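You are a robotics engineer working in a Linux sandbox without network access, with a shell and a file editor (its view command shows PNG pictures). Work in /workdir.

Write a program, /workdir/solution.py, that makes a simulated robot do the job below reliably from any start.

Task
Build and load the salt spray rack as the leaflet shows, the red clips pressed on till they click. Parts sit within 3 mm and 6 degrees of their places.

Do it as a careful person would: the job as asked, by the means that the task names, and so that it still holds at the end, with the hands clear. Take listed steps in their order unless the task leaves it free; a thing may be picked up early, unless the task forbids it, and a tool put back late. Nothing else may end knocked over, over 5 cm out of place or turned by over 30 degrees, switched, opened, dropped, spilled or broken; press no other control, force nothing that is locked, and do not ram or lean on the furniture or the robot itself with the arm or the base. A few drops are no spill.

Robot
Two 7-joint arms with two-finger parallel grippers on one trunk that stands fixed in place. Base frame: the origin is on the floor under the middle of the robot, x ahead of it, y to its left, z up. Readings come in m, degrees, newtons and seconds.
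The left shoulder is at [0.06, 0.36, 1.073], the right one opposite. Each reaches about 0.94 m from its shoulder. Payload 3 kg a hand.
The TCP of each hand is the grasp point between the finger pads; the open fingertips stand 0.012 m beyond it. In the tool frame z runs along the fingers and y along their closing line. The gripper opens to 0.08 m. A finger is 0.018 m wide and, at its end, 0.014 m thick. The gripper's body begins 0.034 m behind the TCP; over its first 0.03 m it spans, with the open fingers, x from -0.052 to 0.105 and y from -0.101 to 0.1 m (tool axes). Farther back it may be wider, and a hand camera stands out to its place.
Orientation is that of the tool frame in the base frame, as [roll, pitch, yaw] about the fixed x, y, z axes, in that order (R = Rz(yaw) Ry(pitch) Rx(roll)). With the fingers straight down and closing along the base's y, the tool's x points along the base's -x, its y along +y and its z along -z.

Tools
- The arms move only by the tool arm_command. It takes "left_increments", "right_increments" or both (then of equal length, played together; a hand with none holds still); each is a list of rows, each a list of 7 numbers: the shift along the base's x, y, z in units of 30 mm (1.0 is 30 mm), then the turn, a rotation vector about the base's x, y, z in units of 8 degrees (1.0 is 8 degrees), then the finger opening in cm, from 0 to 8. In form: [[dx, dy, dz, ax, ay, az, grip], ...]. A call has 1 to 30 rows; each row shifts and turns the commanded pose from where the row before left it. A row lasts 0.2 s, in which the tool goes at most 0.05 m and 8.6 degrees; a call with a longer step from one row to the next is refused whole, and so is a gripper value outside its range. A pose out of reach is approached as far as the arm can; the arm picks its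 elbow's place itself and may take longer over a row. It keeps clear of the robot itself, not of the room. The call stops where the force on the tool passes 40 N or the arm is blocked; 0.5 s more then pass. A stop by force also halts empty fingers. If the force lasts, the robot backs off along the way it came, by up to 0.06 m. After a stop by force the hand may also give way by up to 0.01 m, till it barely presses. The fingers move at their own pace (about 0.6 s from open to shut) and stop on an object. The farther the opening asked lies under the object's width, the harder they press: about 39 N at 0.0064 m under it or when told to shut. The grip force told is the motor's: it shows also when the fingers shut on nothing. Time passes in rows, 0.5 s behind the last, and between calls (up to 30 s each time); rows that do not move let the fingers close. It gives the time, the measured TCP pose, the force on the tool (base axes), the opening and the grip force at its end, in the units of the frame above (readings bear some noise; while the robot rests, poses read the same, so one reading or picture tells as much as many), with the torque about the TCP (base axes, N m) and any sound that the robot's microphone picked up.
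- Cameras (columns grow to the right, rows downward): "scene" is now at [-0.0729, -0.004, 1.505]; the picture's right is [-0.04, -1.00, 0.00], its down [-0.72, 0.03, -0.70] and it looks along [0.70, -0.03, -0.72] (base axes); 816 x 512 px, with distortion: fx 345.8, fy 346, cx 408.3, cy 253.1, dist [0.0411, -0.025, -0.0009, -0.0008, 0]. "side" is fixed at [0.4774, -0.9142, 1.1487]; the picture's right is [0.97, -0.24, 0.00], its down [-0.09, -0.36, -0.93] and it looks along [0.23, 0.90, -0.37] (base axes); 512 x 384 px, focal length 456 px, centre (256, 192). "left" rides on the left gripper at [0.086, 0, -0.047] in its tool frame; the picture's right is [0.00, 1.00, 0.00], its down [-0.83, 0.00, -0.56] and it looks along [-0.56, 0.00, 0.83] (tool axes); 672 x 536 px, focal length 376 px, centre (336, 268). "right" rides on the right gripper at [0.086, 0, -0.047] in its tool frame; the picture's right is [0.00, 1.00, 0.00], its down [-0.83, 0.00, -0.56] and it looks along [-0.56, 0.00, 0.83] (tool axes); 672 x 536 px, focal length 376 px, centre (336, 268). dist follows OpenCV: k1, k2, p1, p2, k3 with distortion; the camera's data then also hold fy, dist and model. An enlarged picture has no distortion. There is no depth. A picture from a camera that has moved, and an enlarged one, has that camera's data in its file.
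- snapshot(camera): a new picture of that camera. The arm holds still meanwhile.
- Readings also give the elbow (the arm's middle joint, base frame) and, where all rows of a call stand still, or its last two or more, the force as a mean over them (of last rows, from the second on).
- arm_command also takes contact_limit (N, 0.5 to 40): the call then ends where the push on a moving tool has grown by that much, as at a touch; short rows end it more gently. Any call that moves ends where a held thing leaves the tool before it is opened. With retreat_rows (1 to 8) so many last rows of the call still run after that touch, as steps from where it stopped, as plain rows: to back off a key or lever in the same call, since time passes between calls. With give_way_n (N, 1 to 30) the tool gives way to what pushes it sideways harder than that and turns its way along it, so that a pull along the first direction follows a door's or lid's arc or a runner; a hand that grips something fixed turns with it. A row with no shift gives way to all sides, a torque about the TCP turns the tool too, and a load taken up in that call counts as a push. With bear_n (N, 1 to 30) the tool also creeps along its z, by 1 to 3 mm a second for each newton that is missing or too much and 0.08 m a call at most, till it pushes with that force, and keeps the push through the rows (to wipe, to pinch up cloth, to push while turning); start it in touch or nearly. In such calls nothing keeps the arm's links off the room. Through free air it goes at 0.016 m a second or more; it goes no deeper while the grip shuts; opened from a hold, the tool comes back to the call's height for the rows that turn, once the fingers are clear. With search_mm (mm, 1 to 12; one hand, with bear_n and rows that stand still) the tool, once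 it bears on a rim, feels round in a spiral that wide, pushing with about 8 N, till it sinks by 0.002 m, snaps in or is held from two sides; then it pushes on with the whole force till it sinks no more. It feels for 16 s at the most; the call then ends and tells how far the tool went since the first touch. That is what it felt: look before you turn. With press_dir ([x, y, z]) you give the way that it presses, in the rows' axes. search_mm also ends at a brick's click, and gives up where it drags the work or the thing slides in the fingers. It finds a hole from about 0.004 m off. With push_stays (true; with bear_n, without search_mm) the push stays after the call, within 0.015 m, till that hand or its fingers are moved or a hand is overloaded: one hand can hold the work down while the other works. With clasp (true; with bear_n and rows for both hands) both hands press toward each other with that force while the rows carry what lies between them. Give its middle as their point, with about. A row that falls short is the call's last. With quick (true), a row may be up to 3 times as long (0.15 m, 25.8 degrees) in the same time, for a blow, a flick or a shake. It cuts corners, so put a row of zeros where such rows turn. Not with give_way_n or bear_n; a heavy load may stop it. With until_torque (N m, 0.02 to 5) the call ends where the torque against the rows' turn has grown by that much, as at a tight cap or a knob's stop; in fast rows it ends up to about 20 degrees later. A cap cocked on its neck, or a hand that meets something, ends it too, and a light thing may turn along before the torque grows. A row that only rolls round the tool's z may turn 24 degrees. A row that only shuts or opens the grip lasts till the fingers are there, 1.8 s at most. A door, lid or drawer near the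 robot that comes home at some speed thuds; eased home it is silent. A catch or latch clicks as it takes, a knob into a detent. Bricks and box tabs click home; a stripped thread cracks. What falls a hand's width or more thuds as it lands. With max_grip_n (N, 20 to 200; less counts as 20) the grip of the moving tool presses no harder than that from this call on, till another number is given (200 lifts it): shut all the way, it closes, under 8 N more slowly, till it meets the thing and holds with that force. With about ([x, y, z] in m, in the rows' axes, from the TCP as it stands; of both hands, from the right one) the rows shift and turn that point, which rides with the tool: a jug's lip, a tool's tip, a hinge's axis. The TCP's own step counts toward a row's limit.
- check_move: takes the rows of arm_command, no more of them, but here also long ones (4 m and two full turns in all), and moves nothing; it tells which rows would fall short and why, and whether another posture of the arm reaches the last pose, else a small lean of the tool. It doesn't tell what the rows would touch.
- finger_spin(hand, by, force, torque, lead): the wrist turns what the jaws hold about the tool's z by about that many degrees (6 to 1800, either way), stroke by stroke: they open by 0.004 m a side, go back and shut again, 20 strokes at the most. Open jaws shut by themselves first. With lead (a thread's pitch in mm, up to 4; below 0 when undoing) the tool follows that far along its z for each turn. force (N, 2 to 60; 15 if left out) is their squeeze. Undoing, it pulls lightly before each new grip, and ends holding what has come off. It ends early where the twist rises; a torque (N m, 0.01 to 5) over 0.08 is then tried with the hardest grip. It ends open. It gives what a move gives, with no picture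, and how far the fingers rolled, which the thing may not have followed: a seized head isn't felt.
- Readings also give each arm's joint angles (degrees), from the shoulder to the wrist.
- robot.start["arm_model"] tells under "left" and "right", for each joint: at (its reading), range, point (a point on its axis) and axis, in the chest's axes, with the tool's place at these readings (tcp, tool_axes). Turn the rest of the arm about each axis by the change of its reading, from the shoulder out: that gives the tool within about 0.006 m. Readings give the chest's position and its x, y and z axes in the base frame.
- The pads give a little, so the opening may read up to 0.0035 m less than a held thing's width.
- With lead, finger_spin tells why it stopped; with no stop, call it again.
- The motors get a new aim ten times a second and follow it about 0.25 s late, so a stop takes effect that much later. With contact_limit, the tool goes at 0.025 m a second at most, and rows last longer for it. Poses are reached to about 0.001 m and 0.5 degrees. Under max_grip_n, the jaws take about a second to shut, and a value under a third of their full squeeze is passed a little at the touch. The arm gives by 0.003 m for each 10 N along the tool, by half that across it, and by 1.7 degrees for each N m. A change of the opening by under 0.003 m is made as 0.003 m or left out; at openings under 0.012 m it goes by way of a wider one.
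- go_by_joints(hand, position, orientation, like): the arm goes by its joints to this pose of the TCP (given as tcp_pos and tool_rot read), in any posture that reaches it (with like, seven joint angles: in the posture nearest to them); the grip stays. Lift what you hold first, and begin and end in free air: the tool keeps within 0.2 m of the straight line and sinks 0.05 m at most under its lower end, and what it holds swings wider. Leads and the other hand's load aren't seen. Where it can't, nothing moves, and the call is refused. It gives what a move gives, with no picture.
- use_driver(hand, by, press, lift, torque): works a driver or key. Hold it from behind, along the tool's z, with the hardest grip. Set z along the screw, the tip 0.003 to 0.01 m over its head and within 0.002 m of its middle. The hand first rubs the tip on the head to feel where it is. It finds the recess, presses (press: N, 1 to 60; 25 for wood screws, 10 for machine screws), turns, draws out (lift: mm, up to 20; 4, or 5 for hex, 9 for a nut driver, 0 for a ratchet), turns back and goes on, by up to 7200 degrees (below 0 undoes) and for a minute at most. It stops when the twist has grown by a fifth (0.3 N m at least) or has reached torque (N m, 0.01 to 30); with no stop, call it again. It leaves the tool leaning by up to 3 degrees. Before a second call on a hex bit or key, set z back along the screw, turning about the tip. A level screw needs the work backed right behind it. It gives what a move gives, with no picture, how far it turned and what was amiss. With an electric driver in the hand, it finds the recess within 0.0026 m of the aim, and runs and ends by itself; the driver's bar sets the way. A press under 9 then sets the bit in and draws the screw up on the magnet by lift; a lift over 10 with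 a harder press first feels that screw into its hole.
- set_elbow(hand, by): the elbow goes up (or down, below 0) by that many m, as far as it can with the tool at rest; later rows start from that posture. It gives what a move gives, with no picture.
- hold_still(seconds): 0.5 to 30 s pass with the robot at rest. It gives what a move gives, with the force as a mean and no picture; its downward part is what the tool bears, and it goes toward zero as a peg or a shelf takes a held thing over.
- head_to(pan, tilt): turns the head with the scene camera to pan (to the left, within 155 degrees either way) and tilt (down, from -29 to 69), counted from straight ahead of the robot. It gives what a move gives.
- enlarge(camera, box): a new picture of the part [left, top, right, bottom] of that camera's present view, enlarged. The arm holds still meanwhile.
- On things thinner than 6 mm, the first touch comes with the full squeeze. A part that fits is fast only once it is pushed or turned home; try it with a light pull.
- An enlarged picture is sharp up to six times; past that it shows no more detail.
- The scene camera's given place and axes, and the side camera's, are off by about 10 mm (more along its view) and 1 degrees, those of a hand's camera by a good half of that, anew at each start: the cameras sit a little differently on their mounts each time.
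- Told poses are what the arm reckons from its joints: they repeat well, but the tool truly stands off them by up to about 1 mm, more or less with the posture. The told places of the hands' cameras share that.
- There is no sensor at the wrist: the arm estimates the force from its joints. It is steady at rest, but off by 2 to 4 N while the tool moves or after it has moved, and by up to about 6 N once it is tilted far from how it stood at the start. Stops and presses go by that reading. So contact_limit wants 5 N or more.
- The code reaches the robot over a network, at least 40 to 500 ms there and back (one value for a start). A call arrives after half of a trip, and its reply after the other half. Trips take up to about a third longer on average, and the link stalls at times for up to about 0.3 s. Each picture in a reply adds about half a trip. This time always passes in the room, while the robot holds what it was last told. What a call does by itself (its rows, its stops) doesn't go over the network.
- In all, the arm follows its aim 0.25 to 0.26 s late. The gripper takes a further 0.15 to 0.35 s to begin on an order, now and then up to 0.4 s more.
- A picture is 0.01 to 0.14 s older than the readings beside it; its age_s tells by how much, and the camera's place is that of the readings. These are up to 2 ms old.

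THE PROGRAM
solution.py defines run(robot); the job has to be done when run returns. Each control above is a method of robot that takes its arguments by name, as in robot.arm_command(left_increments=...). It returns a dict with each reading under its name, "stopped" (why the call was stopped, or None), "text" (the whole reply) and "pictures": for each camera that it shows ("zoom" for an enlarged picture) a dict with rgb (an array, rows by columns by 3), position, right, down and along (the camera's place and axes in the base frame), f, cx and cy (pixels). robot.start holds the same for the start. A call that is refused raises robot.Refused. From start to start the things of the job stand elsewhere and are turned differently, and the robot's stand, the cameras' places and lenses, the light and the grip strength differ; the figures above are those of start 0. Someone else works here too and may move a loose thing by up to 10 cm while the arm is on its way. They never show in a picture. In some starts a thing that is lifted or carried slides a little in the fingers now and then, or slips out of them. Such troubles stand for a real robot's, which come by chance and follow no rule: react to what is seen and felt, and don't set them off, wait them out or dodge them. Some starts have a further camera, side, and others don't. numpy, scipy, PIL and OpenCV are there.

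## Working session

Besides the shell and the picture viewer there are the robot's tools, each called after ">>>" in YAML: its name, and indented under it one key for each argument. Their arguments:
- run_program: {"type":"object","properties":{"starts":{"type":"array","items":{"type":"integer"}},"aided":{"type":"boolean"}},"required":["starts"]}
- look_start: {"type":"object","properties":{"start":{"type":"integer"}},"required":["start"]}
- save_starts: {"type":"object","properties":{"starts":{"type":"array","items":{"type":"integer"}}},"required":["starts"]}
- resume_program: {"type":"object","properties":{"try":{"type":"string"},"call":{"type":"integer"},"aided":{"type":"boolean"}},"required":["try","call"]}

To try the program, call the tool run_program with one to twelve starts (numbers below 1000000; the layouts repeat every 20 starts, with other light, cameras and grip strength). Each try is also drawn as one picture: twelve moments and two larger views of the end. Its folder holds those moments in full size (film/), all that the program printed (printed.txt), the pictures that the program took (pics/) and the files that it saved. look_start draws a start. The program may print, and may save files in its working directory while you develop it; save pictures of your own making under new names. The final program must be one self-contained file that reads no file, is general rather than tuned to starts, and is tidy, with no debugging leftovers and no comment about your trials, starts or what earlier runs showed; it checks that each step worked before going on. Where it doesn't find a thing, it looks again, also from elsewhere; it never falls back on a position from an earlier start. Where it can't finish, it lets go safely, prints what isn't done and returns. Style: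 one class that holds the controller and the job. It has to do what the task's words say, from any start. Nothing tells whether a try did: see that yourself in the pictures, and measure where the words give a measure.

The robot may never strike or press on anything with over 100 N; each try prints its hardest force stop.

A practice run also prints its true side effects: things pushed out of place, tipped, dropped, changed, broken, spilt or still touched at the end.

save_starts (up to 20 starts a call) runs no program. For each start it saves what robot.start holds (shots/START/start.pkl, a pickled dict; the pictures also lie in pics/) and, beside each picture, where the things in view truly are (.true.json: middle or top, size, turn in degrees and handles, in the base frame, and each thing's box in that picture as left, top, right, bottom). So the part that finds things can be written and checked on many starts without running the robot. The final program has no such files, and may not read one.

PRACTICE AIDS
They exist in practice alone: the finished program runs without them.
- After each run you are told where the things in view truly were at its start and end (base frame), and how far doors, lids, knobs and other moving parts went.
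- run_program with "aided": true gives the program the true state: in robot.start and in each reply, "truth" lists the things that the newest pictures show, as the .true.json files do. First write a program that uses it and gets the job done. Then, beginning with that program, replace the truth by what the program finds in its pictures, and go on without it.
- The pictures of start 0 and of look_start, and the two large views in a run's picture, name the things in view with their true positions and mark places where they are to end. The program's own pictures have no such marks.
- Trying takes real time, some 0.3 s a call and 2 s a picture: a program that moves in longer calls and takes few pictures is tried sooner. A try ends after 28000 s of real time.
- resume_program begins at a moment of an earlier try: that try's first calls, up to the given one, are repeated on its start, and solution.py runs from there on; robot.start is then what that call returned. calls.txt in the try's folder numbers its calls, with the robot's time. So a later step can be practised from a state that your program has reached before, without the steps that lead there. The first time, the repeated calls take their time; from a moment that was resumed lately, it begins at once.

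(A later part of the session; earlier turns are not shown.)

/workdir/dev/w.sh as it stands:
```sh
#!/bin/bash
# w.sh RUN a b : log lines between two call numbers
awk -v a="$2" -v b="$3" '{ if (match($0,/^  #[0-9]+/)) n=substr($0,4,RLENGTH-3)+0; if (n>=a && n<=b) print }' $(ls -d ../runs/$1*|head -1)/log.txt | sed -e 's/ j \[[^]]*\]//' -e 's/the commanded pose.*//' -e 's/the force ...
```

```bash
cd /workdir/dev; ./w.sh 043_start191 267 312 | cut -c1-230; echo ......; ./w.sh 043_start191 408 440 | cut -c1-230
```

```text
  #267 look l off [ 0.2 -0.4  0.4] [-0.   0.  -0.1]
   base base share 0.87 moved [0.1 0.3 0.1] [-0. -0.  0.]
   sits zinc bolt share 0.73 moved [0.4 0.2 0. ] [-0.5  0.7 -0.9]
CHECKPOINT 267
TAKE right black bolt cost 3.1 lean 25 give 0 lift 0.0 open 26 at [ 0.683 -0.183  0.805]
  #268 652s l n=22  pos [0.4195, 0.4512, 1.0735] F [-0.5, 0.0, 1.8] op 0.0261 gf 0.1 |   
  #269 654s go_by r n=0  pos [0.6299, -0.3598, 1.0129] F [-0.6, 1.7, -0.6] op 0.0261 gf 0.1 |   
  #270 658s r n=18  pos [0.684, -0.1827, 0.8466] F [-3.5, 0.7, 0.2] op 0.0261 gf 0.0 |   
  #271 660s r n=3  pos [0.6843, -0.1822, 0.8345] F [-2.2, 2.0, -1.1] op 0.0261 gf 0.1 |   
  #272 look r off [-0.8 -0.2 -0.2] [-0.1  0.  -0.1]
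   confirm black bolt share 0.93 moved [0.2 0.7 0.3] [-0.1  0.2 -1.5]
  #273 662s r n=8 cl7 pos [0.6838, -0.1816, 0.8048] F [-2.0, 1.1, 0.3] op 0.0261 gf 0.1 |   
  #274 664s r n=1 {'max_grip_n': 200} pos [0.6838, -0.1816, 0.8049] F [-1.8, 0.9, 0.6] op 0.0171 gf 39.8 |   
  #275 666s r n=10  pos [0.6838, -0.1813, 0.8455] F [-0.2, 2.9, -0.7] op 0.0 gf 29.8 | stopped in row 8: the held thing left the tool; 
SETBACK #275 the black bolt did not come up
  #276 667s r n=5  pos [0.6836, -0.1819, 0.8757] F [-1.2, 3.0, 0.5] op 0.0 gf 30.2 |   
CHECKPOINT 276
  #277 672s r n=18  pos [0.6516, -0.1173, 0.9333] F [0.5, 2.0, -0.9] op 0.0798 gf 0.1 |   
  #278 look r off [-1.  -0.5 -0.1] [-0.   0.  -0.1]
  #279 676s r n=15  pos [0.6203, -0.214, 0.9335] F [-1.8, 1.5, -0.4] op 0.0798 gf 0.1 |   
  #280 look r off [-0.3  0.1 -0.1] [-0.   0.1 -0.1]
  #281 681s r n=19  pos [0.7436, -0.2203, 0.9328] F [0.3, 2.4, 0.1] op 0.0798 gf 0.0 |   
  #282 look r off [-0.7  0.1 -0.2] [-0.1  0.1 -0.2]
   recheck specimen board share 0.85 moved [0.3 1.  0.1] [-0.  0. -0.]
TAKE right black bolt cost 3.2 lean 25 give 0 lift 0.0 open 26 at [ 0.685 -0.184  0.805]
  #283 689s r n=11  pos [0.6855, -0.184, 0.8462] F [-1.2, -0.3, -0.2] op 0.0255 gf 0.1 |   
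  #284 690s r n=3  pos [0.6862, -0.1842, 0.8355] F [-1.6, 1.0, -1.1] op 0.0255 gf 0.1 |   
  #285 look r off [-1.   0.1  0. ] [-0.1  0.1 -0. ]
   confirm black bolt share 0.84 moved [0.  0.3 0.4] [  0.3   0.1 -12. ]
  #286 693s r n=9 cl7 pos [0.6863, -0.1842, 0.8052] F [-1.1, 0.1, -1.0] op 0.0255 gf 0.0 |   
  #287 694s r n=1 {'max_grip_n': 200} pos [0.6863, -0.1843, 0.8053] F [-1.2, 0.0, -0.9] op 0.0186 gf 40.0 |   
  #288 697s r n=10  pos [0.6859, -0.1847, 0.8549] F [-1.4, 1.3, -0.8] op 0.0186 gf 40.1 |   
  #289 look r off [-0.5  0.2 -0. ] [-0.1  0.1 -0. ]
   held black bolt share 0.84 moved [-0.2  0.3  0.2] [-0.1  0.5 -0.1]
PUT  seat cost 4.1 lean 24 give 0 lift 4.1 open 26 at [0.791 0.048 0.845]
  #290 700s r n=13  pos [0.7923, 0.0483, 0.9175] F [-2.0, 0.2, -0.2] op 0.0186 gf 39.8 |   
  #291 702s r n=4  pos [0.7914, 0.048, 0.8976] F [-0.6, 2.5, -0.5] op 0.0186 gf 40.0 |   
  #292 look r off [-0.9 -0.1 -0.2] [-0.   0.1 -0. ]
   held black bolt share 0.80 moved [0.1 0.1 0. ] [ 0.1 -0.1 -0. ]
   base base share 0.85 moved [-0.9 -0.  -0.4] [-0.  0. -0.]
   host bar share 0.95 moved [ 0.2  0.4 -0.2] [0.1 0.1 0.1]
  #293 704s r n=5  pos [0.7918, 0.0486, 0.8904] F [-1.7, 1.6, -1.0] op 0.0186 gf 39.9 |   
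  #294 708s r n=20 cl10 pos [0.7918, 0.0486, 0.854] F [-2.0, 2.3, 0.2] op 0.0 gf 31.0 | stopped in row 16: the held thing left the tool; 
   inserted short 8.8 miss [-0.4 -0.2 -8.8] [-0.2 -0.1 -0. ]
  #295 711s r n=12  pos [0.7919, 0.0483, 0.9049] F [-0.7, 1.4, -0.6] op 0.0 gf 31.0 |   
SETBACK #295 the black bolt did not go in
  #296 712s r n=5  pos [0.7917, 0.0485, 0.9349] F [-1.0, 1.5, -0.2] op 0.0 gf 30.6 |   
CHECKPOINT 296
  #297 718s r n=25  pos [0.4212, -0.4509, 1.0727] F [-0.8, 2.6, -1.3] op 0.0 gf 31.2 |   
  #298 720s go_by l n=0  pos [0.6305, 0.3595, 1.0125] F [-0.5, 1.1, 1.1] op 0.0261 gf 0.0 |   
  #299 724s l n=17  pos [0.7421, -0.0048, 0.9387] F [0.4, -0.7, 1.5] op 0.0795 gf 0.2 |   
  #300 726s l n=3  pos [0.7433, -0.0042, 0.933] F [0.0, 1.3, 1.3] op 0.0795 gf 0.1 |   
  #301 look l off [ 0.2 -0.4 -0. ] [-0.  0. -0.]
  #302 731s l n=19  pos [0.7696, 0.1166, 0.9324] F [0.3, 0.8, 1.2] op 0.0795 gf 0.0 |   
  #303 look l off [ 0.2 -0.4  0.2] [-0.1  0.1 -0.1]
  #304 736s l n=20  pos [0.8175, 0.0424, 0.9449] F [-1.3, 1.0, -1.1] op 0.0795 gf 0.1 |   
  #305 look l off [ 0.1 -0.   0.4] [-0.1  0.1 -0. ]
   recheck specimen board share 0.78 moved [ 0.2 -0.3  0. ] [-0.   0.1  0. ]
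   recheck frame board share 0.65 moved [-0.3 -0.6 -0.2] [-0.1 -0.1  0.4]
TAKE left black bolt cost 15.6 lean 54 give 0 lift 0.0 open 20 at [ 0.547 -0.183  0.776]
  #306 749s l n=16  pos [0.546, -0.183, 0.8306] F [1.5, 1.6, -0.4] op 0.0195 gf 0.0 |   
  #307 750s l n=4  pos [0.5465, -0.1825, 0.8098] F [-0.3, 2.9, 0.5] op 0.0195 gf 0.1 |   
  #308 look l off [ 0.3 -0.3  0.2] [-0.1  0.1  0. ]
   confirm black bolt share 0.00 moved [0. 0. 0.] [-0.  0. -0.]
SETBACK #308 the black bolt is not where it was
  #309 752s l n=5  pos [0.5466, -0.1826, 0.84] F [0.5, 0.6, 0.5] op 0.0195 gf 0.0 |   
CHECKPOINT 309
  #310 758s l n=26  pos [0.4189, 0.4519, 1.0734] F [0.8, -0.1, 1.8] op 0.0195 gf 0.0 |   
  #311 760s go_by r n=0  pos [0.6299, -0.3591, 1.0132] F [-0.4, 2.4, 0.9] op 0.0 gf 31.2 |   
  #312 763s r n=13  pos [0.5208, -0.1154, 0.9401] F [-0.6, 2.0, -0.6] op 0.0801 gf 0.1 |   
......
  #408 1038s r n=5  pos [0.6897, -0.3011, 0.8257] F [-2.4, -0.7, -0.3] op 0.0 gf 27.9 |   
CHECKPOINT 408
  #409 1040s r n=9  pos [0.6665, -0.2335, 0.9334] F [-1.5, 1.0, 0.9] op 0.0801 gf 0.1 |   
  #410 look r off [-0.7 -0.8  0.1] [-0.   0.  -0.1]
  #411 1045s r n=19  pos [0.6449, -0.3545, 0.9328] F [-1.4, 1.9, -1.1] op 0.0801 gf 0.1 |   
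  #412 look r off [-0.4 -0.3  0. ] [-0.1  0.  -0.2]
  #413 1050s r n=19  pos [0.7602, -0.3141, 0.9333] F [-2.1, 1.2, -1.1] op 0.0801 gf 0.1 |   
  #414 look r off [-0.9 -0.1  0.2] [-0.   0.  -0.2]
   recheck specimen board share 0.82 moved [ 0.1 -0.1  0. ] [0. 0. 0.]
TAKE right zinc bolt cost 24.6 lean 47 give 0 lift 2.6 open 20 at [ 0.685 -0.304  0.76 ]
  #415 1063s r n=30  pos [0.7028, -0.3051, 0.8471] F [-2.2, -0.4, -0.4] op 0.0192 gf 0.0 |   
  #416 1066s r n=10  pos [0.6847, -0.3036, 0.8323] F [-2.5, -1.2, -1.3] op 0.0192 gf 0.1 |   
  #417 1068s r n=6  pos [0.6853, -0.3035, 0.7913] F [-1.5, -1.4, 1.1] op 0.0192 gf 0.1 |   
  #418 look r off [-0.8 -0.1  0.2] [-0.1  0.1 -0.1]
   confirm zinc bolt share 0.84 moved [ 0.2 -0.   0.4] [-0.9 -0.2 -1.4]
  #419 1070s r n=8 cl7 pos [0.686, -0.3036, 0.761] F [-1.2, -1.1, -0.4] op 0.0192 gf 0.1 |   
  #420 1072s r n=1 {'max_grip_n': 200} pos [0.686, -0.3036, 0.761] F [-1.2, -1.4, 0.1] op 0.0102 gf 39.6 |   
  #421 1074s r n=10  pos [0.6855, -0.3038, 0.8104] F [-3.4, -1.6, -1.1] op 0.0102 gf 40.1 |   
  #422 look r off [-0.7 -0.2  0. ] [-0.  0. -0.]
   held zinc bolt share 0.53 moved [-0.2  0.4  0.7] [0.4 0.6 1.5]
PUT  seat cost 8.5 lean 40 give 0 lift 31.1 open 29 at [0.78  0.145 0.847]
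  #423 1080s r n=24  pos [0.7808, 0.146, 0.8913] F [-4.0, 0.4, 0.0] op 0.0102 gf 40.0 |   
  #424 1082s r n=4  pos [0.7803, 0.1454, 0.8726] F [-4.0, 0.5, -0.4] op 0.0102 gf 40.8 |   
  #425 look r off [-0.8  0.  -0. ] [-0.   0.  -0.1]
   held zinc bolt share 0.57 moved [-0.  -0.3  0.1] [-0.4 -0.5 -0.5]
   base base share 0.80 moved [-0.2 -0.1  0. ] [0. 0. 0.]
   host bar share 0.92 moved [ 0.3  0.  -0.1] [ 0.1 -0.2 -0. ]
  #426 1084s r n=5  pos [0.7804, 0.1451, 0.8658] F [-3.3, 1.4, -1.7] op 0.0102 gf 40.1 |   
  #427 1086s r n=9 cl10 pos [0.7807, 0.1455, 0.8475] F [-4.2, 2.8, 0.4] op 0.0102 gf 39.8 |   
   inserted short 0.1 miss [-0.1 -0.  -0.1] [-0.1  0.1 -0.3]
  #428 1087s r n=1  pos [0.7807, 0.1455, 0.8475] F [-4.3, 2.6, 0.7] op 0.0291 gf 0.1 |   
  #429 1089s r n=6  pos [0.7811, 0.1451, 0.8991] F [-3.4, -0.5, -0.7] op 0.0291 gf 0.0 |   
  #430 1092s r n=12  pos [0.7922, 0.1489, 0.8857] F [-2.7, -0.6, -0.4] op 0.0261 gf 0.1 |   
  #431 1094s r n=3  pos [0.7913, 0.1474, 0.8747] F [-4.1, -1.1, 0.5] op 0.0261 gf 0.1 |   
  #432 look r off [-0.6 -0.1 -0.1] [-0.   0.  -0.1]
   sits zinc bolt share 0.83 moved [ 1.  -0.2 -0.1] [0.5 0.2 0. ]
  #433 1096s r n=9 cl7 pos [0.792, 0.1487, 0.8449] F [-4.2, -0.1, 0.1] op 0.0261 gf 0.1 |   
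  #434 1098s r n=1 {'max_grip_n': 20} pos [0.7918, 0.1488, 0.8449] F [-4.3, 0.7, 0.3] op 0.0174 gf 19.0 |   
  #435 1099s r n=1  pos [0.7919, 0.1488, 0.8449] F [-4.1, 0.7, 0.3] op 0.0264 gf 0.1 |   
  #436 1101s r n=4  pos [0.7917, 0.1485, 0.875] F [-3.0, 0.0, 0.7] op 0.0264 gf 0.0 |   
  #437 look r off [-0.6 -0.1  0.1] [-0.   0.  -0.1]
   base base share 0.81 moved [ 0.1 -0.5 -0.2] [-0.1 -0.   0. ]
   sits zinc bolt share 0.83 moved [0.3 0.4 0.1] [ 0.6 -0.3 -0. ]
CHECKPOINT 437
DRAG r yellow bolt cost 13 [ 0.749 -0.049  0.778] [-21.   1.   0.] l29
  #438 1113s r n=10  pos [0.7499, -0.049, 0.8693] F [-1.7, 0.4, -1.3] op 0.0 gf 0.4 |   
  #439 1115s r n=6  pos [0.7499, -0.0486, 0.8176] F [-1.7, 0.5, -0.5] op 0.0 gf 0.6 |   
  #440 look r off [-0.7 -0.3  0.1] [-0.   0.1 -0. ]
   confirm yellow bolt share 0.86 moved [-0.2  1.5 -0. ] [-0.1 -0.  -0.2]
```

```bash
cd /workdir/dev; ./w.sh 043_start190 250 335 | cut -c1-200
```

```text
  #250 552s r n=4  pos [0.7422, -0.0, 0.8756] F [1.6, -0.1, 2.7] op 0.0262 gf 0.0 |   
  #251 look r off [-0.5  0.  -0.2] [ 0.1 -0.1  0.1]
   base base share 0.77 moved [-0.1 -0.4  0.4] [ 0.  -0.1  0. ]
   sits black bolt share 0.77 moved [-0.4  1.  -0. ] [-1.9 -0.7  0.1]
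CHECKPOINT 251
TAKE right panel cost 0.3 lean 19 give 0 lift 0.0 open 58 at [ 0.736 -0.278  0.808]
  #252 559s r n=30  pos [0.7367, -0.2381, 0.852] F [3.4, -0.4, 1.8] op 0.0583 gf 0.0 |   
  #253 561s r n=6  pos [0.7363, -0.2779, 0.8517] F [4.3, -1.1, 2.5] op 0.0583 gf 0.0 |   
  #254 562s r n=3  pos [0.7354, -0.2778, 0.8462] F [3.6, -0.9, 2.6] op 0.0583 gf 0.1 |   
  #255 look r off [-0.7  0.  -0.3] [ 0.  -0.1  0.1]
   confirm panel share 0.87 moved [-1.1  0.1  1.1] [ 0.2 -1.1  0.7]
  #256 565s r n=10 cl7 pos [0.7352, -0.278, 0.8092] F [2.2, -1.1, 0.8] op 0.0583 gf 0.0 |   
  #257 567s r n=1 {'max_grip_n': 20} pos [0.7352, -0.2779, 0.8093] F [2.3, -1.4, 1.0] op 0.0499 gf 20.2 |   
  #258 569s r n=10  pos [0.7349, -0.2775, 0.8588] F [1.0, -1.5, 3.0] op 0.0439 gf 0.0 | stopped in row 10: the held thing left the tool; 
SETBACK #258 the panel did not come up
  #259 571s r n=5  pos [0.735, -0.2777, 0.8895] F [2.3, -2.0, 2.0] op 0.0 gf 0.0 |   
CHECKPOINT 259
  #260 574s r n=12  pos [0.7255, -0.1806, 0.9195] F [-0.1, -0.8, 1.7] op 0.0799 gf 0.0 |   
  #261 look r off [-0.4  0.4 -0. ] [ 0.1 -0.   0. ]
  #262 578s r n=13  pos [0.8027, -0.3008, 0.9332] F [1.0, -1.5, 2.8] op 0.0799 gf 0.1 |   
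  #263 look r off [-0.8  0.1  0. ] [ 0.  -0.   0.1]
  #264 582s r n=19  pos [0.6821, -0.324, 0.9332] F [3.9, -0.2, 1.7] op 0.0799 gf 0.2 |   
  #265 look r off [-0.7  0.2  0.1] [ 0.1 -0.1  0.1]
   recheck specimen board share 0.72 moved [-0.2  0.5  0.2] [ 0.1 -0.   0. ]
   recheck collector share 0.49 moved [-0.1 -0.1  0.1] [0. 0. 0.]
TAKE right panel cost 1.6 lean 22 give 0 lift 0.0 open 67 at [ 0.733 -0.288  0.816]
  #266 586s r n=11  pos [0.733, -0.2884, 0.8747] F [-1.9, 1.4, 2.8] op 0.0679 gf 0.1 |   
  #267 588s r n=3  pos [0.7338, -0.2884, 0.8668] F [-0.8, 2.0, 3.1] op 0.0679 gf 0.0 |   
  #268 look r off [-0.9  0.2  0. ] [ 0.1 -0.1  0. ]
   confirm panel share 0.89 moved [0.7 0.2 0.2] [ 0.5 -0.8 -0.3]
  #269 591s r n=13 cl7 pos [0.7337, -0.2883, 0.8168] F [1.0, 0.4, 2.8] op 0.0679 gf 0.1 |   
  #270 593s r n=1 {'max_grip_n': 20} pos [0.7341, -0.2872, 0.817] F [-0.4, 2.1, 1.7] op 0.0499 gf 19.3 |   
  #271 595s r n=10  pos [0.7338, -0.2883, 0.8666] F [0.1, 1.9, -2.1] op 0.0494 gf 17.2 |   
  #272 look r off [-0.6  0.2  0. ] [ 0.1 -0.1  0.1]
   held panel share 0.74 moved [ 3.2 -1.  -1.1] [ -2.9 -10.6  -3.1]
PUT  seat cost 2.7 lean 13 give 0 lift 1.1 open 58 at [ 0.695 -0.005  0.818]
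  #273 597s r n=13  pos [0.7617, -0.2019, 0.887] F [2.4, 0.1, 4.8] op 0.0382 gf 0.1 | stopped in row 5: the held thing left the tool; 
SETBACK #273 the hand was stopped on its way
  #274 599s r n=5  pos [0.7615, -0.2015, 0.9166] F [1.5, 2.3, 1.5] op 0.0005 gf 0.0 |   
CHECKPOINT 274
  #275 603s r n=16  pos [0.7605, -0.1749, 0.9445] F [0.5, 1.1, 2.3] op 0.0799 gf 0.1 |   
  #276 look r off [-0.5  0.2 -0.4] [ 0.  -0.   0.1]
  #277 607s r n=16  pos [0.6908, -0.2059, 0.9348] F [0.2, -1.0, 1.5] op 0.0799 gf 0.1 |   
  #278 look r off [-0.6  0.1  0.1] [ 0.1 -0.1 -0. ]
  #279 612s r n=19  pos [0.8005, -0.2621, 0.9325] F [0.8, 1.7, 2.5] op 0.0799 gf 0.0 |   
  #280 look r off [-0.7 -0.1  0.2] [ 0.2 -0.1  0. ]
   recheck specimen board share 0.04 moved [ 1.3  1.  -0. ] [-0.   0.   0.6]
  #281 616s r n=17  pos [0.7528, -0.0753, 1.0152] F [-1.1, -0.2, 1.7] op 0.0799 gf 0.0 |   
  #282 look r off [-0.7 -0.2  0.1] [ 0.1 -0.   0.1]
  #283 621s r n=18  pos [0.7671, -0.3285, 1.0179] F [2.7, -0.2, 1.8] op 0.0799 gf 0.2 |   
  #284 look r off [-0.9 -0.1  0.2] [ 0.1 -0.1  0. ]
  #285 626s r n=19  pos [0.5647, -0.2094, 1.0186] F [1.2, -0.1, 1.8] op 0.0799 gf 0.1 |   
  #286 look r off [-0.7 -0.2 -0.2] [ 0.1 -0.   0.1]
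   recheck funnel share 0.07 moved [-1.3 -2.1 -0. ] [0. 0. 0.]
   recheck collector share 0.07 moved [-0.9 -1.7  0. ] [ 0. -0.  0.]
  #287 634s r n=12  pos [0.7973, -0.1565, 0.9415] F [1.7, -0.5, 0.9] op 0.0799 gf 0.0 |   
  #288 636s r n=3  pos [0.7987, -0.1565, 0.9337] F [1.4, 0.6, 1.3] op 0.0799 gf 0.0 |   
  #289 look r off [-0.5 -0.1  0.1] [ 0.  -0.1  0.1]
  #290 641s r n=20  pos [0.8436, -0.2337, 0.9301] F [-1.4, 1.4, 3.1] op 0.0799 gf 0.1 |   
  #291 look r off [-1.  -0.   0.1] [ 0.1 -0.  -0. ]
  #292 645s r n=17  pos [0.869, -0.1197, 0.9426] F [-1.1, 1.4, 1.6] op 0.0799 gf 0.0 |   
  #293 look r off [-0.8 -0.3 -0.2] [ 0. -0. -0.]
   recheck specimen board share 0.70 moved [-0.3 -0.2  0.5] [ 0.  -0.1 -0. ]
   recheck frame board share 0.52 moved [0.1 0.5 0. ] [-0.   0.   0.2]
  #294 652s r n=30  pos [0.5264, -0.3717, 1.0439] F [1.5, 1.0, 0.2] op 0.0799 gf 0.1 |   
  #295 655s r n=10  pos [0.4205, -0.4497, 1.0731] F [0.9, -1.4, 1.5] op 0.0799 gf 0.1 |   
  #296 658s go_by l n=0  pos [0.6291, 0.3609, 1.0136] F [0.4, 0.0, 1.6] op 0.0262 gf 0.0 |   
  #297 662s l n=13  pos [0.7993, 0.446, 1.0133] F [-0.8, 0.5, 0.0] op 0.0799 gf 0.0 |   
  #298 look l off [ 0.7 -0.3  0.2] [ 0.  -0.   0.1]
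  #299 666s l n=15  pos [0.6062, 0.4513, 1.0131] F [0.7, 1.3, -1.3] op 0.0799 gf 0.0 |   
  #300 look l off [ 0.3 -0.3  0.2] [ 0.  -0.1  0.2]
  #301 670s l n=19  pos [0.6619, 0.2216, 1.0132] F [1.0, 1.0, 1.5] op 0.0799 gf 0.1 |   
  #302 look l off [ 0.2 -0.2  0.3] [ 0.1 -0.1 -0. ]
  #303 680s l n=20  pos [0.4193, 0.4498, 1.0721] F [0.9, 0.3, 0.7] op 0.0799 gf 0.1 |   
  #304 682s go_by r n=0  pos [0.6301, -0.3594, 1.0123] F [0.5, -0.2, 1.4] op 0.0799 gf 0.0 |   
  #305 685s r n=10  pos [0.747, -0.2085, 0.9915] F [2.7, -1.7, 1.7] op 0.0799 gf 0.0 |   
  #306 look r off [-0.6 -0.3  0.6] [ 0.1 -0.1  0.1]
  #307 688s r n=10  pos [0.6296, -0.1797, 0.9733] F [3.5, 0.3, 0.8] op 0.0799 gf 0.0 |   
  #308 689s r n=3  pos [0.631, -0.1797, 0.9699] F [2.9, -0.3, 1.1] op 0.0799 gf 0.1 |   
  #309 look r off [-0.6 -0.  -0.1] [ 0.  -0.1  0. ]
  #310 694s r n=19  pos [0.682, -0.369, 0.9695] F [0.3, 0.8, 3.1] op 0.0799 gf 0.1 |   
  #311 look r off [-0.8  0.3  0.2] [ 0.1 -0.   0.1]
  #312 698s r n=15  pos [0.8194, -0.2888, 0.9698] F [1.0, 0.7, 3.1] op 0.0799 gf 0.0 |   
  #313 look r off [-0.6  0.  -0.2] [ 0.1 -0.   0. ]
   recheck specimen board share 0.82 moved [0.2 0.1 0.3] [-0.  -0.   0.1]
   recheck frame board share 0.75 moved [-0.7  1.7  0. ] [-0.   0.  -0.2]
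TAKE right panel cost 0.5 lean 21 give 0 lift 0.0 open 58 at [ 0.765 -0.245  0.81 ]
  #314 710s r n=27  pos [0.7666, -0.2438, 0.8541] F [-0.7, 2.0, 2.7] op 0.0581 gf 0.0 |   
  #315 711s r n=3  pos [0.7667, -0.2442, 0.8474] F [0.2, 2.4, 2.7] op 0.0581 gf 0.0 |   
  #316 look r off [-0.7  0.1  0.1] [ 0.  -0.   0.1]
   confirm panel share 0.90 moved [-0.5  0.4  0.5] [ 0.4  0.5 -1.2]
  #317 714s r n=10 cl7 pos [0.7656, -0.244, 0.81] F [1.0, 0.7, 2.8] op 0.0581 gf 0.0 |   
  #318 716s r n=1 {'max_grip_n': 20} pos [0.7656, -0.244, 0.81] F [0.9, 0.7, 2.8] op 0.0499 gf 19.8 |   
  #319 718s r n=10  pos [0.7659, -0.244, 0.8603] F [0.6, 1.4, 0.6] op 0.0499 gf 20.1 |   
  #320 look r off [-0.7  0.1  0.3] [ 0.1 -0.1  0.1]
   held panel share 0.85 moved [-0.4  0.2  0. ] [ 0.3  0.6 -0.1]
PUT  seat cost 0.0 lean 1 give 0 lift 0.0 open 58 at [ 0.693 -0.005  0.816]
  #321 722s r n=12  pos [0.7036, -0.0052, 0.899] F [0.6, -0.9, 0.8] op 0.0499 gf 19.6 |   
  #322 724s r n=7  pos [0.7037, -0.0051, 0.8425] F [0.5, -1.0, 1.1] op 0.0499 gf 20.0 |   
  #323 look r off [-0.7 -0.2 -0.3] [ 0.1 -0.   0.1]
   held panel share 0.81 moved [-0.3 -0.   0. ] [ 0.1 -0.   0.3]
   base base share 0.87 moved [ 0.1  0.4 -0.8] [-0.  0.  0.]
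  #324 726s r n=6  pos [0.7005, -0.005, 0.8347] F [1.9, -0.4, 2.8] op 0.0499 gf 19.9 |   
  #325 728s r n=10 cl10 pos [0.6947, -0.0042, 0.816] F [0.2, -0.5, 3.5] op 0.0499 gf 20.1 |   
   inserted short 0.9 miss [-0.9 -0.2 -0.6] [-0.   0.   0.1]
  #326 730s r n=1  pos [0.6945, -0.0044, 0.8149] F [0.2, -0.5, 1.9] op 0.0581 gf 0.0 |   
  #327 732s r n=5  pos [0.7079, -0.0046, 0.8497] F [0.8, -0.3, 1.5] op 0.0581 gf 0.0 |   
  #328 look r off [-0.6  0.2 -0.3] [ 0.1 -0.1  0. ]
   base base share 0.79 moved [0.1 0.1 0.1] [-0. -0.  0.]
   sits panel share 0.82 moved [1.3 0.3 0.4] [-0.1  0.7 -0. ]
CHECKPOINT 328
TAKE right collector cost 0.2 lean 10 give 0 lift 0.0 open 40 at [ 0.735 -0.092  0.798]
  #329 736s r n=15  pos [0.7352, -0.0926, 0.8588] F [1.0, -0.5, 1.5] op 0.0401 gf 0.1 |   
  #330 737s r n=4  pos [0.7358, -0.0927, 0.836] F [3.0, 0.4, 1.9] op 0.0401 gf 0.1 |   
  #331 look r off [-0.8 -0.   0.3] [ 0.1 -0.   0.1]
   confirm collector share 0.86 moved [0.2 2.3 0.3] [ 0.8 -0.3 -3.8]
  #332 740s r n=10 cl7 pos [0.7358, -0.0897, 0.7981] F [-0.9, -0.4, 3.6] op 0.0401 gf 0.2 |   
  #333 742s r n=1 {'max_grip_n': 20} pos [0.7358, -0.0897, 0.7982] F [-0.8, -0.3, 3.6] op 0.0317 gf 19.5 |   
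  #334 744s r n=10  pos [0.7361, -0.0899, 0.8477] F [0.0, -0.9, 1.5] op 0.0317 gf 20.1 |   
  #335 look r off [-0.9  0.   0.1] [ 0.1 -0.1  0.1]
   held collector share 0.79 moved [-0.5 -1.5  1.4] [-1.5  0.7 -0.7]
PUT  seat cost 0.1 lean 12 give 0 lift 0.0 open 40 at [0.681 0.121 0.803]
```

```bash
cd /workdir/dev; OMP_NUM_THREADS=1 python ov.py 043_start190 255 265 268 272 278 291
```

```text
(no output)
```

View /workdir/tmp/a.png

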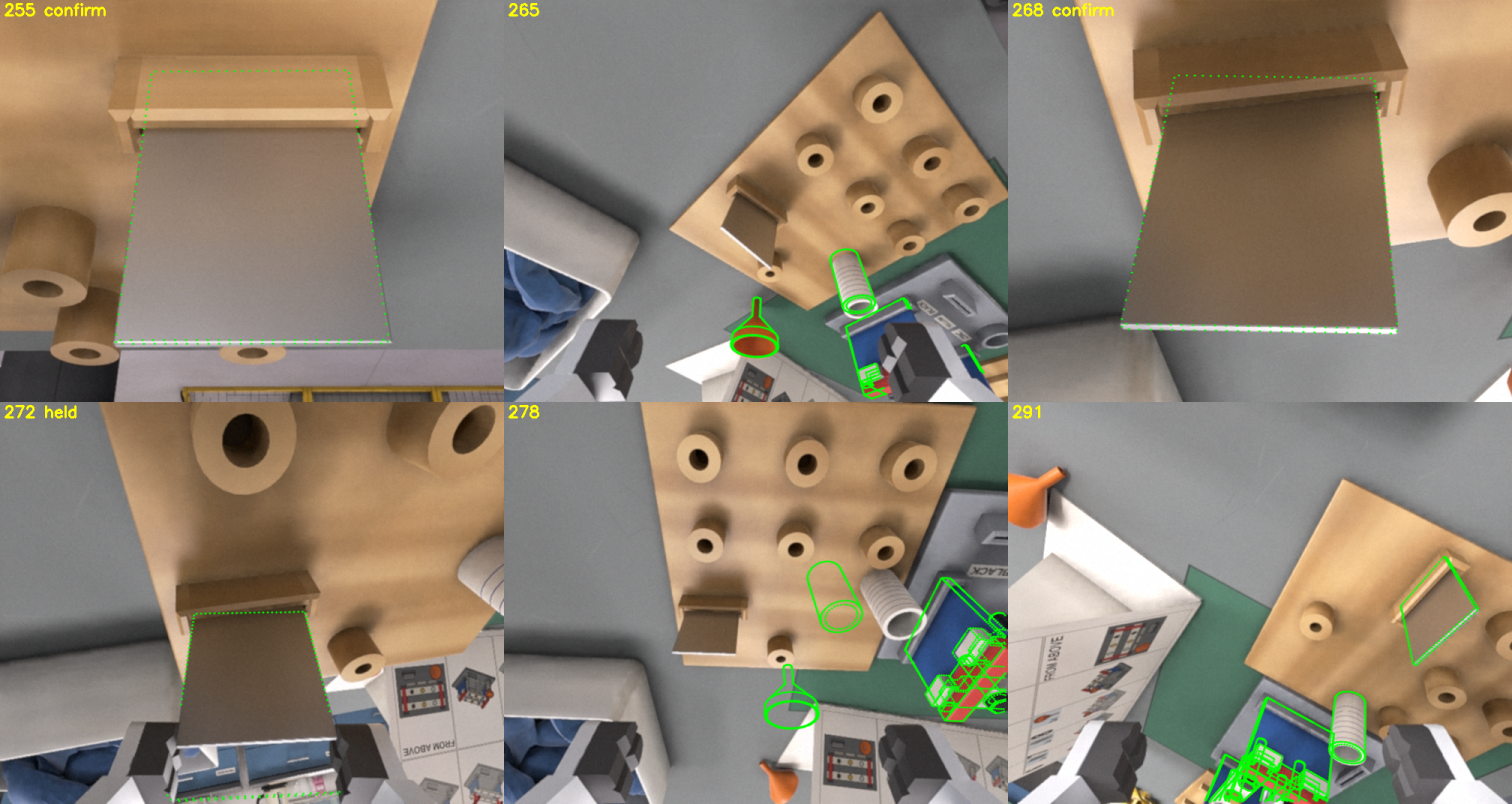

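```bash
cd /workdir/dev; OMP_NUM_THREADS=1 python ov.py 043_start191 301 303 305 308; sed -n 1,171p ../src/f_search.py
```

```text
# ---------------------------------------------------------------------------------------------
# Searching pictures for a thing whose pose is not known
# ---------------------------------------------------------------------------------------------

# Hue and its leeway in degrees, then the ranges of strength and of lightness against the grey base.
COLOURS = dict(red=(-8, 25, (0.3, 9), (-9, 9)), orange=(-48, 17, (0.6, 9), (-9, 9)),
               yellow=(-80, 13, (0.45, 9), (-9, 9)), wood=(-56, 22, (0.2, 0.6), (-9, 9)),
               blue=(128, 40, (0.15, 9), (-9, 9)), green=(-148, 35, (0.18, 9), (-9, 9)),
               grey=(0, 999, (-1, 0.17), (-0.6, 9)), white=(0, 999, (-1, 0.19), (0.2, 9)),
               black=(0, 999, (-1, 0.33), (-9, -0.5)), cream=(-45, 35, (0.02, 0.22), (-0.5, 9)),
               mirror=(-56, 130, (-1, 0.6), (-1.1, 9)), steel=(0, 999, (-1, 0.24), (-0.55, 9)))
VIVID = ("red", "orange", "blue")
LEVEL = np.array([1, 1, 0, 0, 0, 1])


def tint(view, colour):
    """How well each pixel of a view shows a colour, from 0 to 1."""
    grey = view.lens.grey.astype(np.float32)
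    r, g, b = np.log((view.rgb.astype(np.float32) + 12) / (grey + 12)).transpose(2, 0, 1)
    hue, leeway, strength, lightness = COLOURS[colour]
    off = np.abs((np.arctan2(b - g, r - g) / DEG - hue + 180) % 360 - 180)
    s, light = np.hypot(r - g, b - g), np.maximum(np.maximum(r, g), b)
    margins = (leeway - off) / 8, (s - strength[0]) / 0.08, (strength[1] - s) / 0.08, \
        (light - lightness[0]) / 0.2, (lightness[1] - light) / 0.2
    return np.clip(np.min(margins, 0) + 0.5, 0, 1).astype(np.float32)


def cover(view, things, grow):
    """The pixels in which a view shows some things, grown by a few."""
    mask = np.zeros(view.rgb.shape[:2], np.uint8)
    for thing in things:
        for piece in thing.shape.pieces:
            pixels = project(view, carry(thing.pose, piece.faces.reshape(-1, 3)))[0]
            cv2.fillConvexPoly(mask, cv2.convexHull(np.rint(pixels).astype(np.int32)), 1)
    return cv2.dilate(mask, np.ones((2 * grow + 1,) * 2, np.uint8))


def without(view, things):
    """A view with the edges of some known things wiped out."""
    mask = np.zeros(view.rgb.shape[:2], np.uint8)
    for thing in things:
        seen = seen_edges(view, thing.shape, thing.pose, [t for t in things if t is not thing])
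        half = seen.normal[:, ::-1] * (1, -1) * (thing.shape.step / 2 * seen.scale)[:, None]
        dashes = np.stack([seen.pixels - half, seen.pixels + half], 1)
        cv2.polylines(mask, np.rint(dashes).astype(np.int32), False, 1, 4)
    return Record(**{**vars(view), "slant": view.slant * (1 - mask)[..., None]})


def only(view, colour):
    """A view with just the edges that touch a colour."""
    near = cv2.dilate(tint(view, colour), np.ones((7, 7), np.uint8))
    return Record(**{**vars(view), "slant": view.slant * np.minimum(2 * near, 1)[..., None]})


def clues(view, colour, known, blur):
    """What a view shows beside some known things: a colour, the run of its edges, their nearness.
    Bright steel is as grey as the bench, so it counts only near edges."""
    lines = view.slant / (norm(view.slant)[..., None] + (2.5 * view.faint) ** 2)
    near = cv2.dilate(norm(lines), np.ones((8 * blur + 3,) * 2, np.uint8))
    shade = tint(view, colour) * (near if colour == "steel" else 1)
    layers = np.dstack([shade, 1.6 * blur * cv2.GaussianBlur(lines, (0, 0), 1.5 * blur), near])
    free = 1 - (cover(view, view.fingers, 10) | cover(view, known, 1)).astype(np.float32)
    return Record(view=view, layers=layers * free[..., None], free=free)


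def likeness(evidence, form, poses):
    """How well each of many poses of a shape agrees with the views in its colour and in its edges."""
    edges = form.edges
    some = np.random.default_rng(0).permutation(len(edges.at))[:260]
    at, along, n1, n2, sharp = (a[some] for a in (edges.at, edges.along, edges.n1, edges.n2, edges.sharp))
    points, ahead, skin = carry(poses, at), carry(poses, at + 0.1 * MM * along), carry(poses, form.skin[:40])
    sums = np.zeros((4, len(poses)))
    for clue in evidence:
        pixels = project(clue.view, skin)[0]
        sums[:2] += pick(clue.layers, pixels)[..., 0].sum(1), pick(clue.free, pixels).sum(1)
        eye = carry(inverse(poses), clue.view.camera[:3, 3])
        c1, c2 = eye @ n1.T - (at * n1).sum(1), eye @ n2.T - (at * n2).sum(1)
        shown = np.nonzero((c1 * c2 < 0) | sharp & (np.minimum(c1, c2) > 0))
        pixels = project(clue.view, points[shown])[0]
        dx, dy = unit(project(clue.view, ahead[shown])[0] - pixels).T
        weight, seen = np.where(c1[shown] * c2[shown] < 0, 1, 0.4), pick(clue.layers, pixels)
        agree = np.minimum(seen[:, 1] * (dy * dy - dx * dx) - seen[:, 2] * 2 * dx * dy, 1.2)
        sums[2:] += [np.bincount(shown[0], weight * a, len(poses)) for a in (agree, pick(clue.free, pixels))]
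    return sums[0] / (sums[1] + 20), sums[2] / (sums[3] + 20)


def heat_map(evidence, grid):
    """How well the views agree on the colour, with edges near, at the points of a grid."""
    votes, voters = 0, 0
    for clue in evidence:
        pixels = project(clue.view, grid)[0]
        votes += pick(clue.layers[..., 0] * clue.layers[..., 3], pixels)
        voters += pick(clue.free, pixels)
    return ndimage.gaussian_filter((votes / (voters + 0.7)) ** 4, 0.7)


def best_guess(evidence, kind, spot, bench):
    """The likeliest pose of a kind of thing that takes in a spot, bred from random ones."""
    form, count = kind.shape, 1200
    free = LEVEL if kind.fixture else np.ones(6)
    size, middle = norm(form.high - form.low), (form.high + form.low) / 2
    flips = pose(middle) @ (turn(Z, [90, 180, 270]) if kind.fixture else turn(np.eye(3), 180)) @ pose(-middle)
    lean = RANDOM.normal(0, 20, count) * (RANDOM.random(count) < 0.3) * free[3]
    poses = turn(Z, RANDOM.uniform(0, 360, count)) @ turn(X, lean) @ turn(Z, RANDOM.uniform(0, 360, count)) \
        @ kind.rests[RANDOM.integers(len(kind.rests), size=count)]
    inside = form.skin[RANDOM.integers(len(form.skin), size=count)]
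    poses = pose(spot + RANDOM.normal(0, 3 * MM, (count, 3))) @ poses @ pose(-inside)
    height = lowest(form, poses) - bench
    poses[:, 2, 3] += np.clip(height, 0, 0.1 * free[2]) * (RANDOM.random(count) < 0.7) - height
    for spread in (0.12, 0.08, 0.06, 0.04, 0.03, 0.02, 0.01):
        best = poses[np.argsort(-np.add(*likeness(evidence, form, poses)))[:20]]
        steps = RANDOM.normal(0, spread, (200, 6)) * free * np.r_[0.3 * (form.high - form.low) + 0.3 * size, 2, 2, 2]
        steps *= RANDOM.random((200, 6)) < 0.45
        moves = pose(middle + steps[:, :3], Rotation.from_rotvec(steps[:, 3:]).as_matrix()) @ pose(-middle)
        poses = np.concatenate([best, np.repeat(best, 10, 0) @ moves, *(best[:6, None] @ flips)])
        poses[:, 2, 3] += np.maximum(0, bench - lowest(form, poses))
    return poses[np.add(*likeness(evidence, form, poses)).argmax()]


def standing_guesses(evidence, form, grid):
    """The likeliest of the places of a grid for a round thing that stands upright."""
    heat = sum(heat_map(evidence, grid + share * form.high[2] * Z) for share in (0.5, 0.95))
    spots = grid.reshape(-1, 3)[np.argsort(-heat.ravel())[:1500]]
    scores = np.add(*likeness(evidence, form, pose(spots)))
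    for _ in range(4):
        best = spots[scores.argmax()]
        scores[norm(spots - best) < 0.015] = -1
        yield pose(best)


def levelled(kind, where):
    """A part's pose, tipped into the nearest of the ways it can lie, on the same ground."""
    ups = (kind.rests[:, None] @ kind.twins)[..., 2, :3].reshape(-1, 3) @ where[:3, :3].T
    up, middle = ups[ups[:, 2].argmax()], carry(where, (kind.shape.low + kind.shape.high) / 2)
    tipped = pose(middle) @ turn(unit(np.cross(up, Z)), np.arccos(min(up[2], 1)) / DEG) @ pose(-middle) @ where
    return pose(Z * (lowest(kind.shape, where) - lowest(kind.shape, tipped))) @ tipped


def polish(views, kind, guess, others):
    """Fits a part from a guess, and from the poses that it is easily mistaken for. Returns the
    best pose and its support."""
    first = fit(views, kind.shape, guess, 3 * MM, others)
    starts = [levelled(kind, first[0]), *(first[0] @ other for other in kind.lookalikes)]
    fits = [first] + [fit(views, kind.shape, s, 3 * MM, others) for s in starts if norm(between(s, first[0])) > 0.004]
    return max(fits, key=lambda f: merit(views, kind.shape, f[0], others))


def after_slide(view, kind, pads, before, best, others):
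    """The pose of a part that may have slid between some pads, if that fits clearly better than
    the best one so far. A slide along the line of sight hardly shows, so it takes more to be
    believed, above all where no vivid colour tells the part's edges from the fingers'."""
    clear, doubt = (only(view, kind.colour), 10) if kind.colour in VIVID else (view, 35)
    slips = [pose(a * d * MM) for a in (X, Z) for d in (-6, 6, -13, 13)] + list(turn(Y, [0, -10, 10, -25, 25]))
    starts = [pads @ slip @ inverse(pads) @ before for slip in slips] + [before @ other for other in kind.lookalikes]
    slid = np.array([fit([clear], kind.shape, start, 5 * MM, others, errors((2, 0.3, 2), (1, 6, 1)), pads)[0]
                     for start in starts])
    shares = np.array([[support([v], kind.shape, where, others) for v in (view, clear)] for where in (best, *slid)])
    shifts = carry(slid @ inverse(before), pads[:3, 3]) - pads[:3, 3]
    unseen = np.abs(shifts @ unit(pads[:3, 3] - view.camera[:3, 3]))
    credits = shares[1:].mean(1) - doubt * np.maximum(unseen - 2 * MM, 0)
    return slid[credits.argmax()] if credits.max() > max(shares[0].mean() + 0.1, 0.62) else best


def settled(kind, where, heights):
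    """A part's pose, put exactly flat on the ground under it if it nearly lies so."""
    flat = levelled(kind, where)
    points = carry(flat, kind.shape.edges.at)
    flat[2, 3] -= headroom(heights, points[points[:, 2] < points[:, 2].min() + 0.5 * MM])
    return flat if distance(kind.shape, flat, where) < 2.5 * MM else where
```

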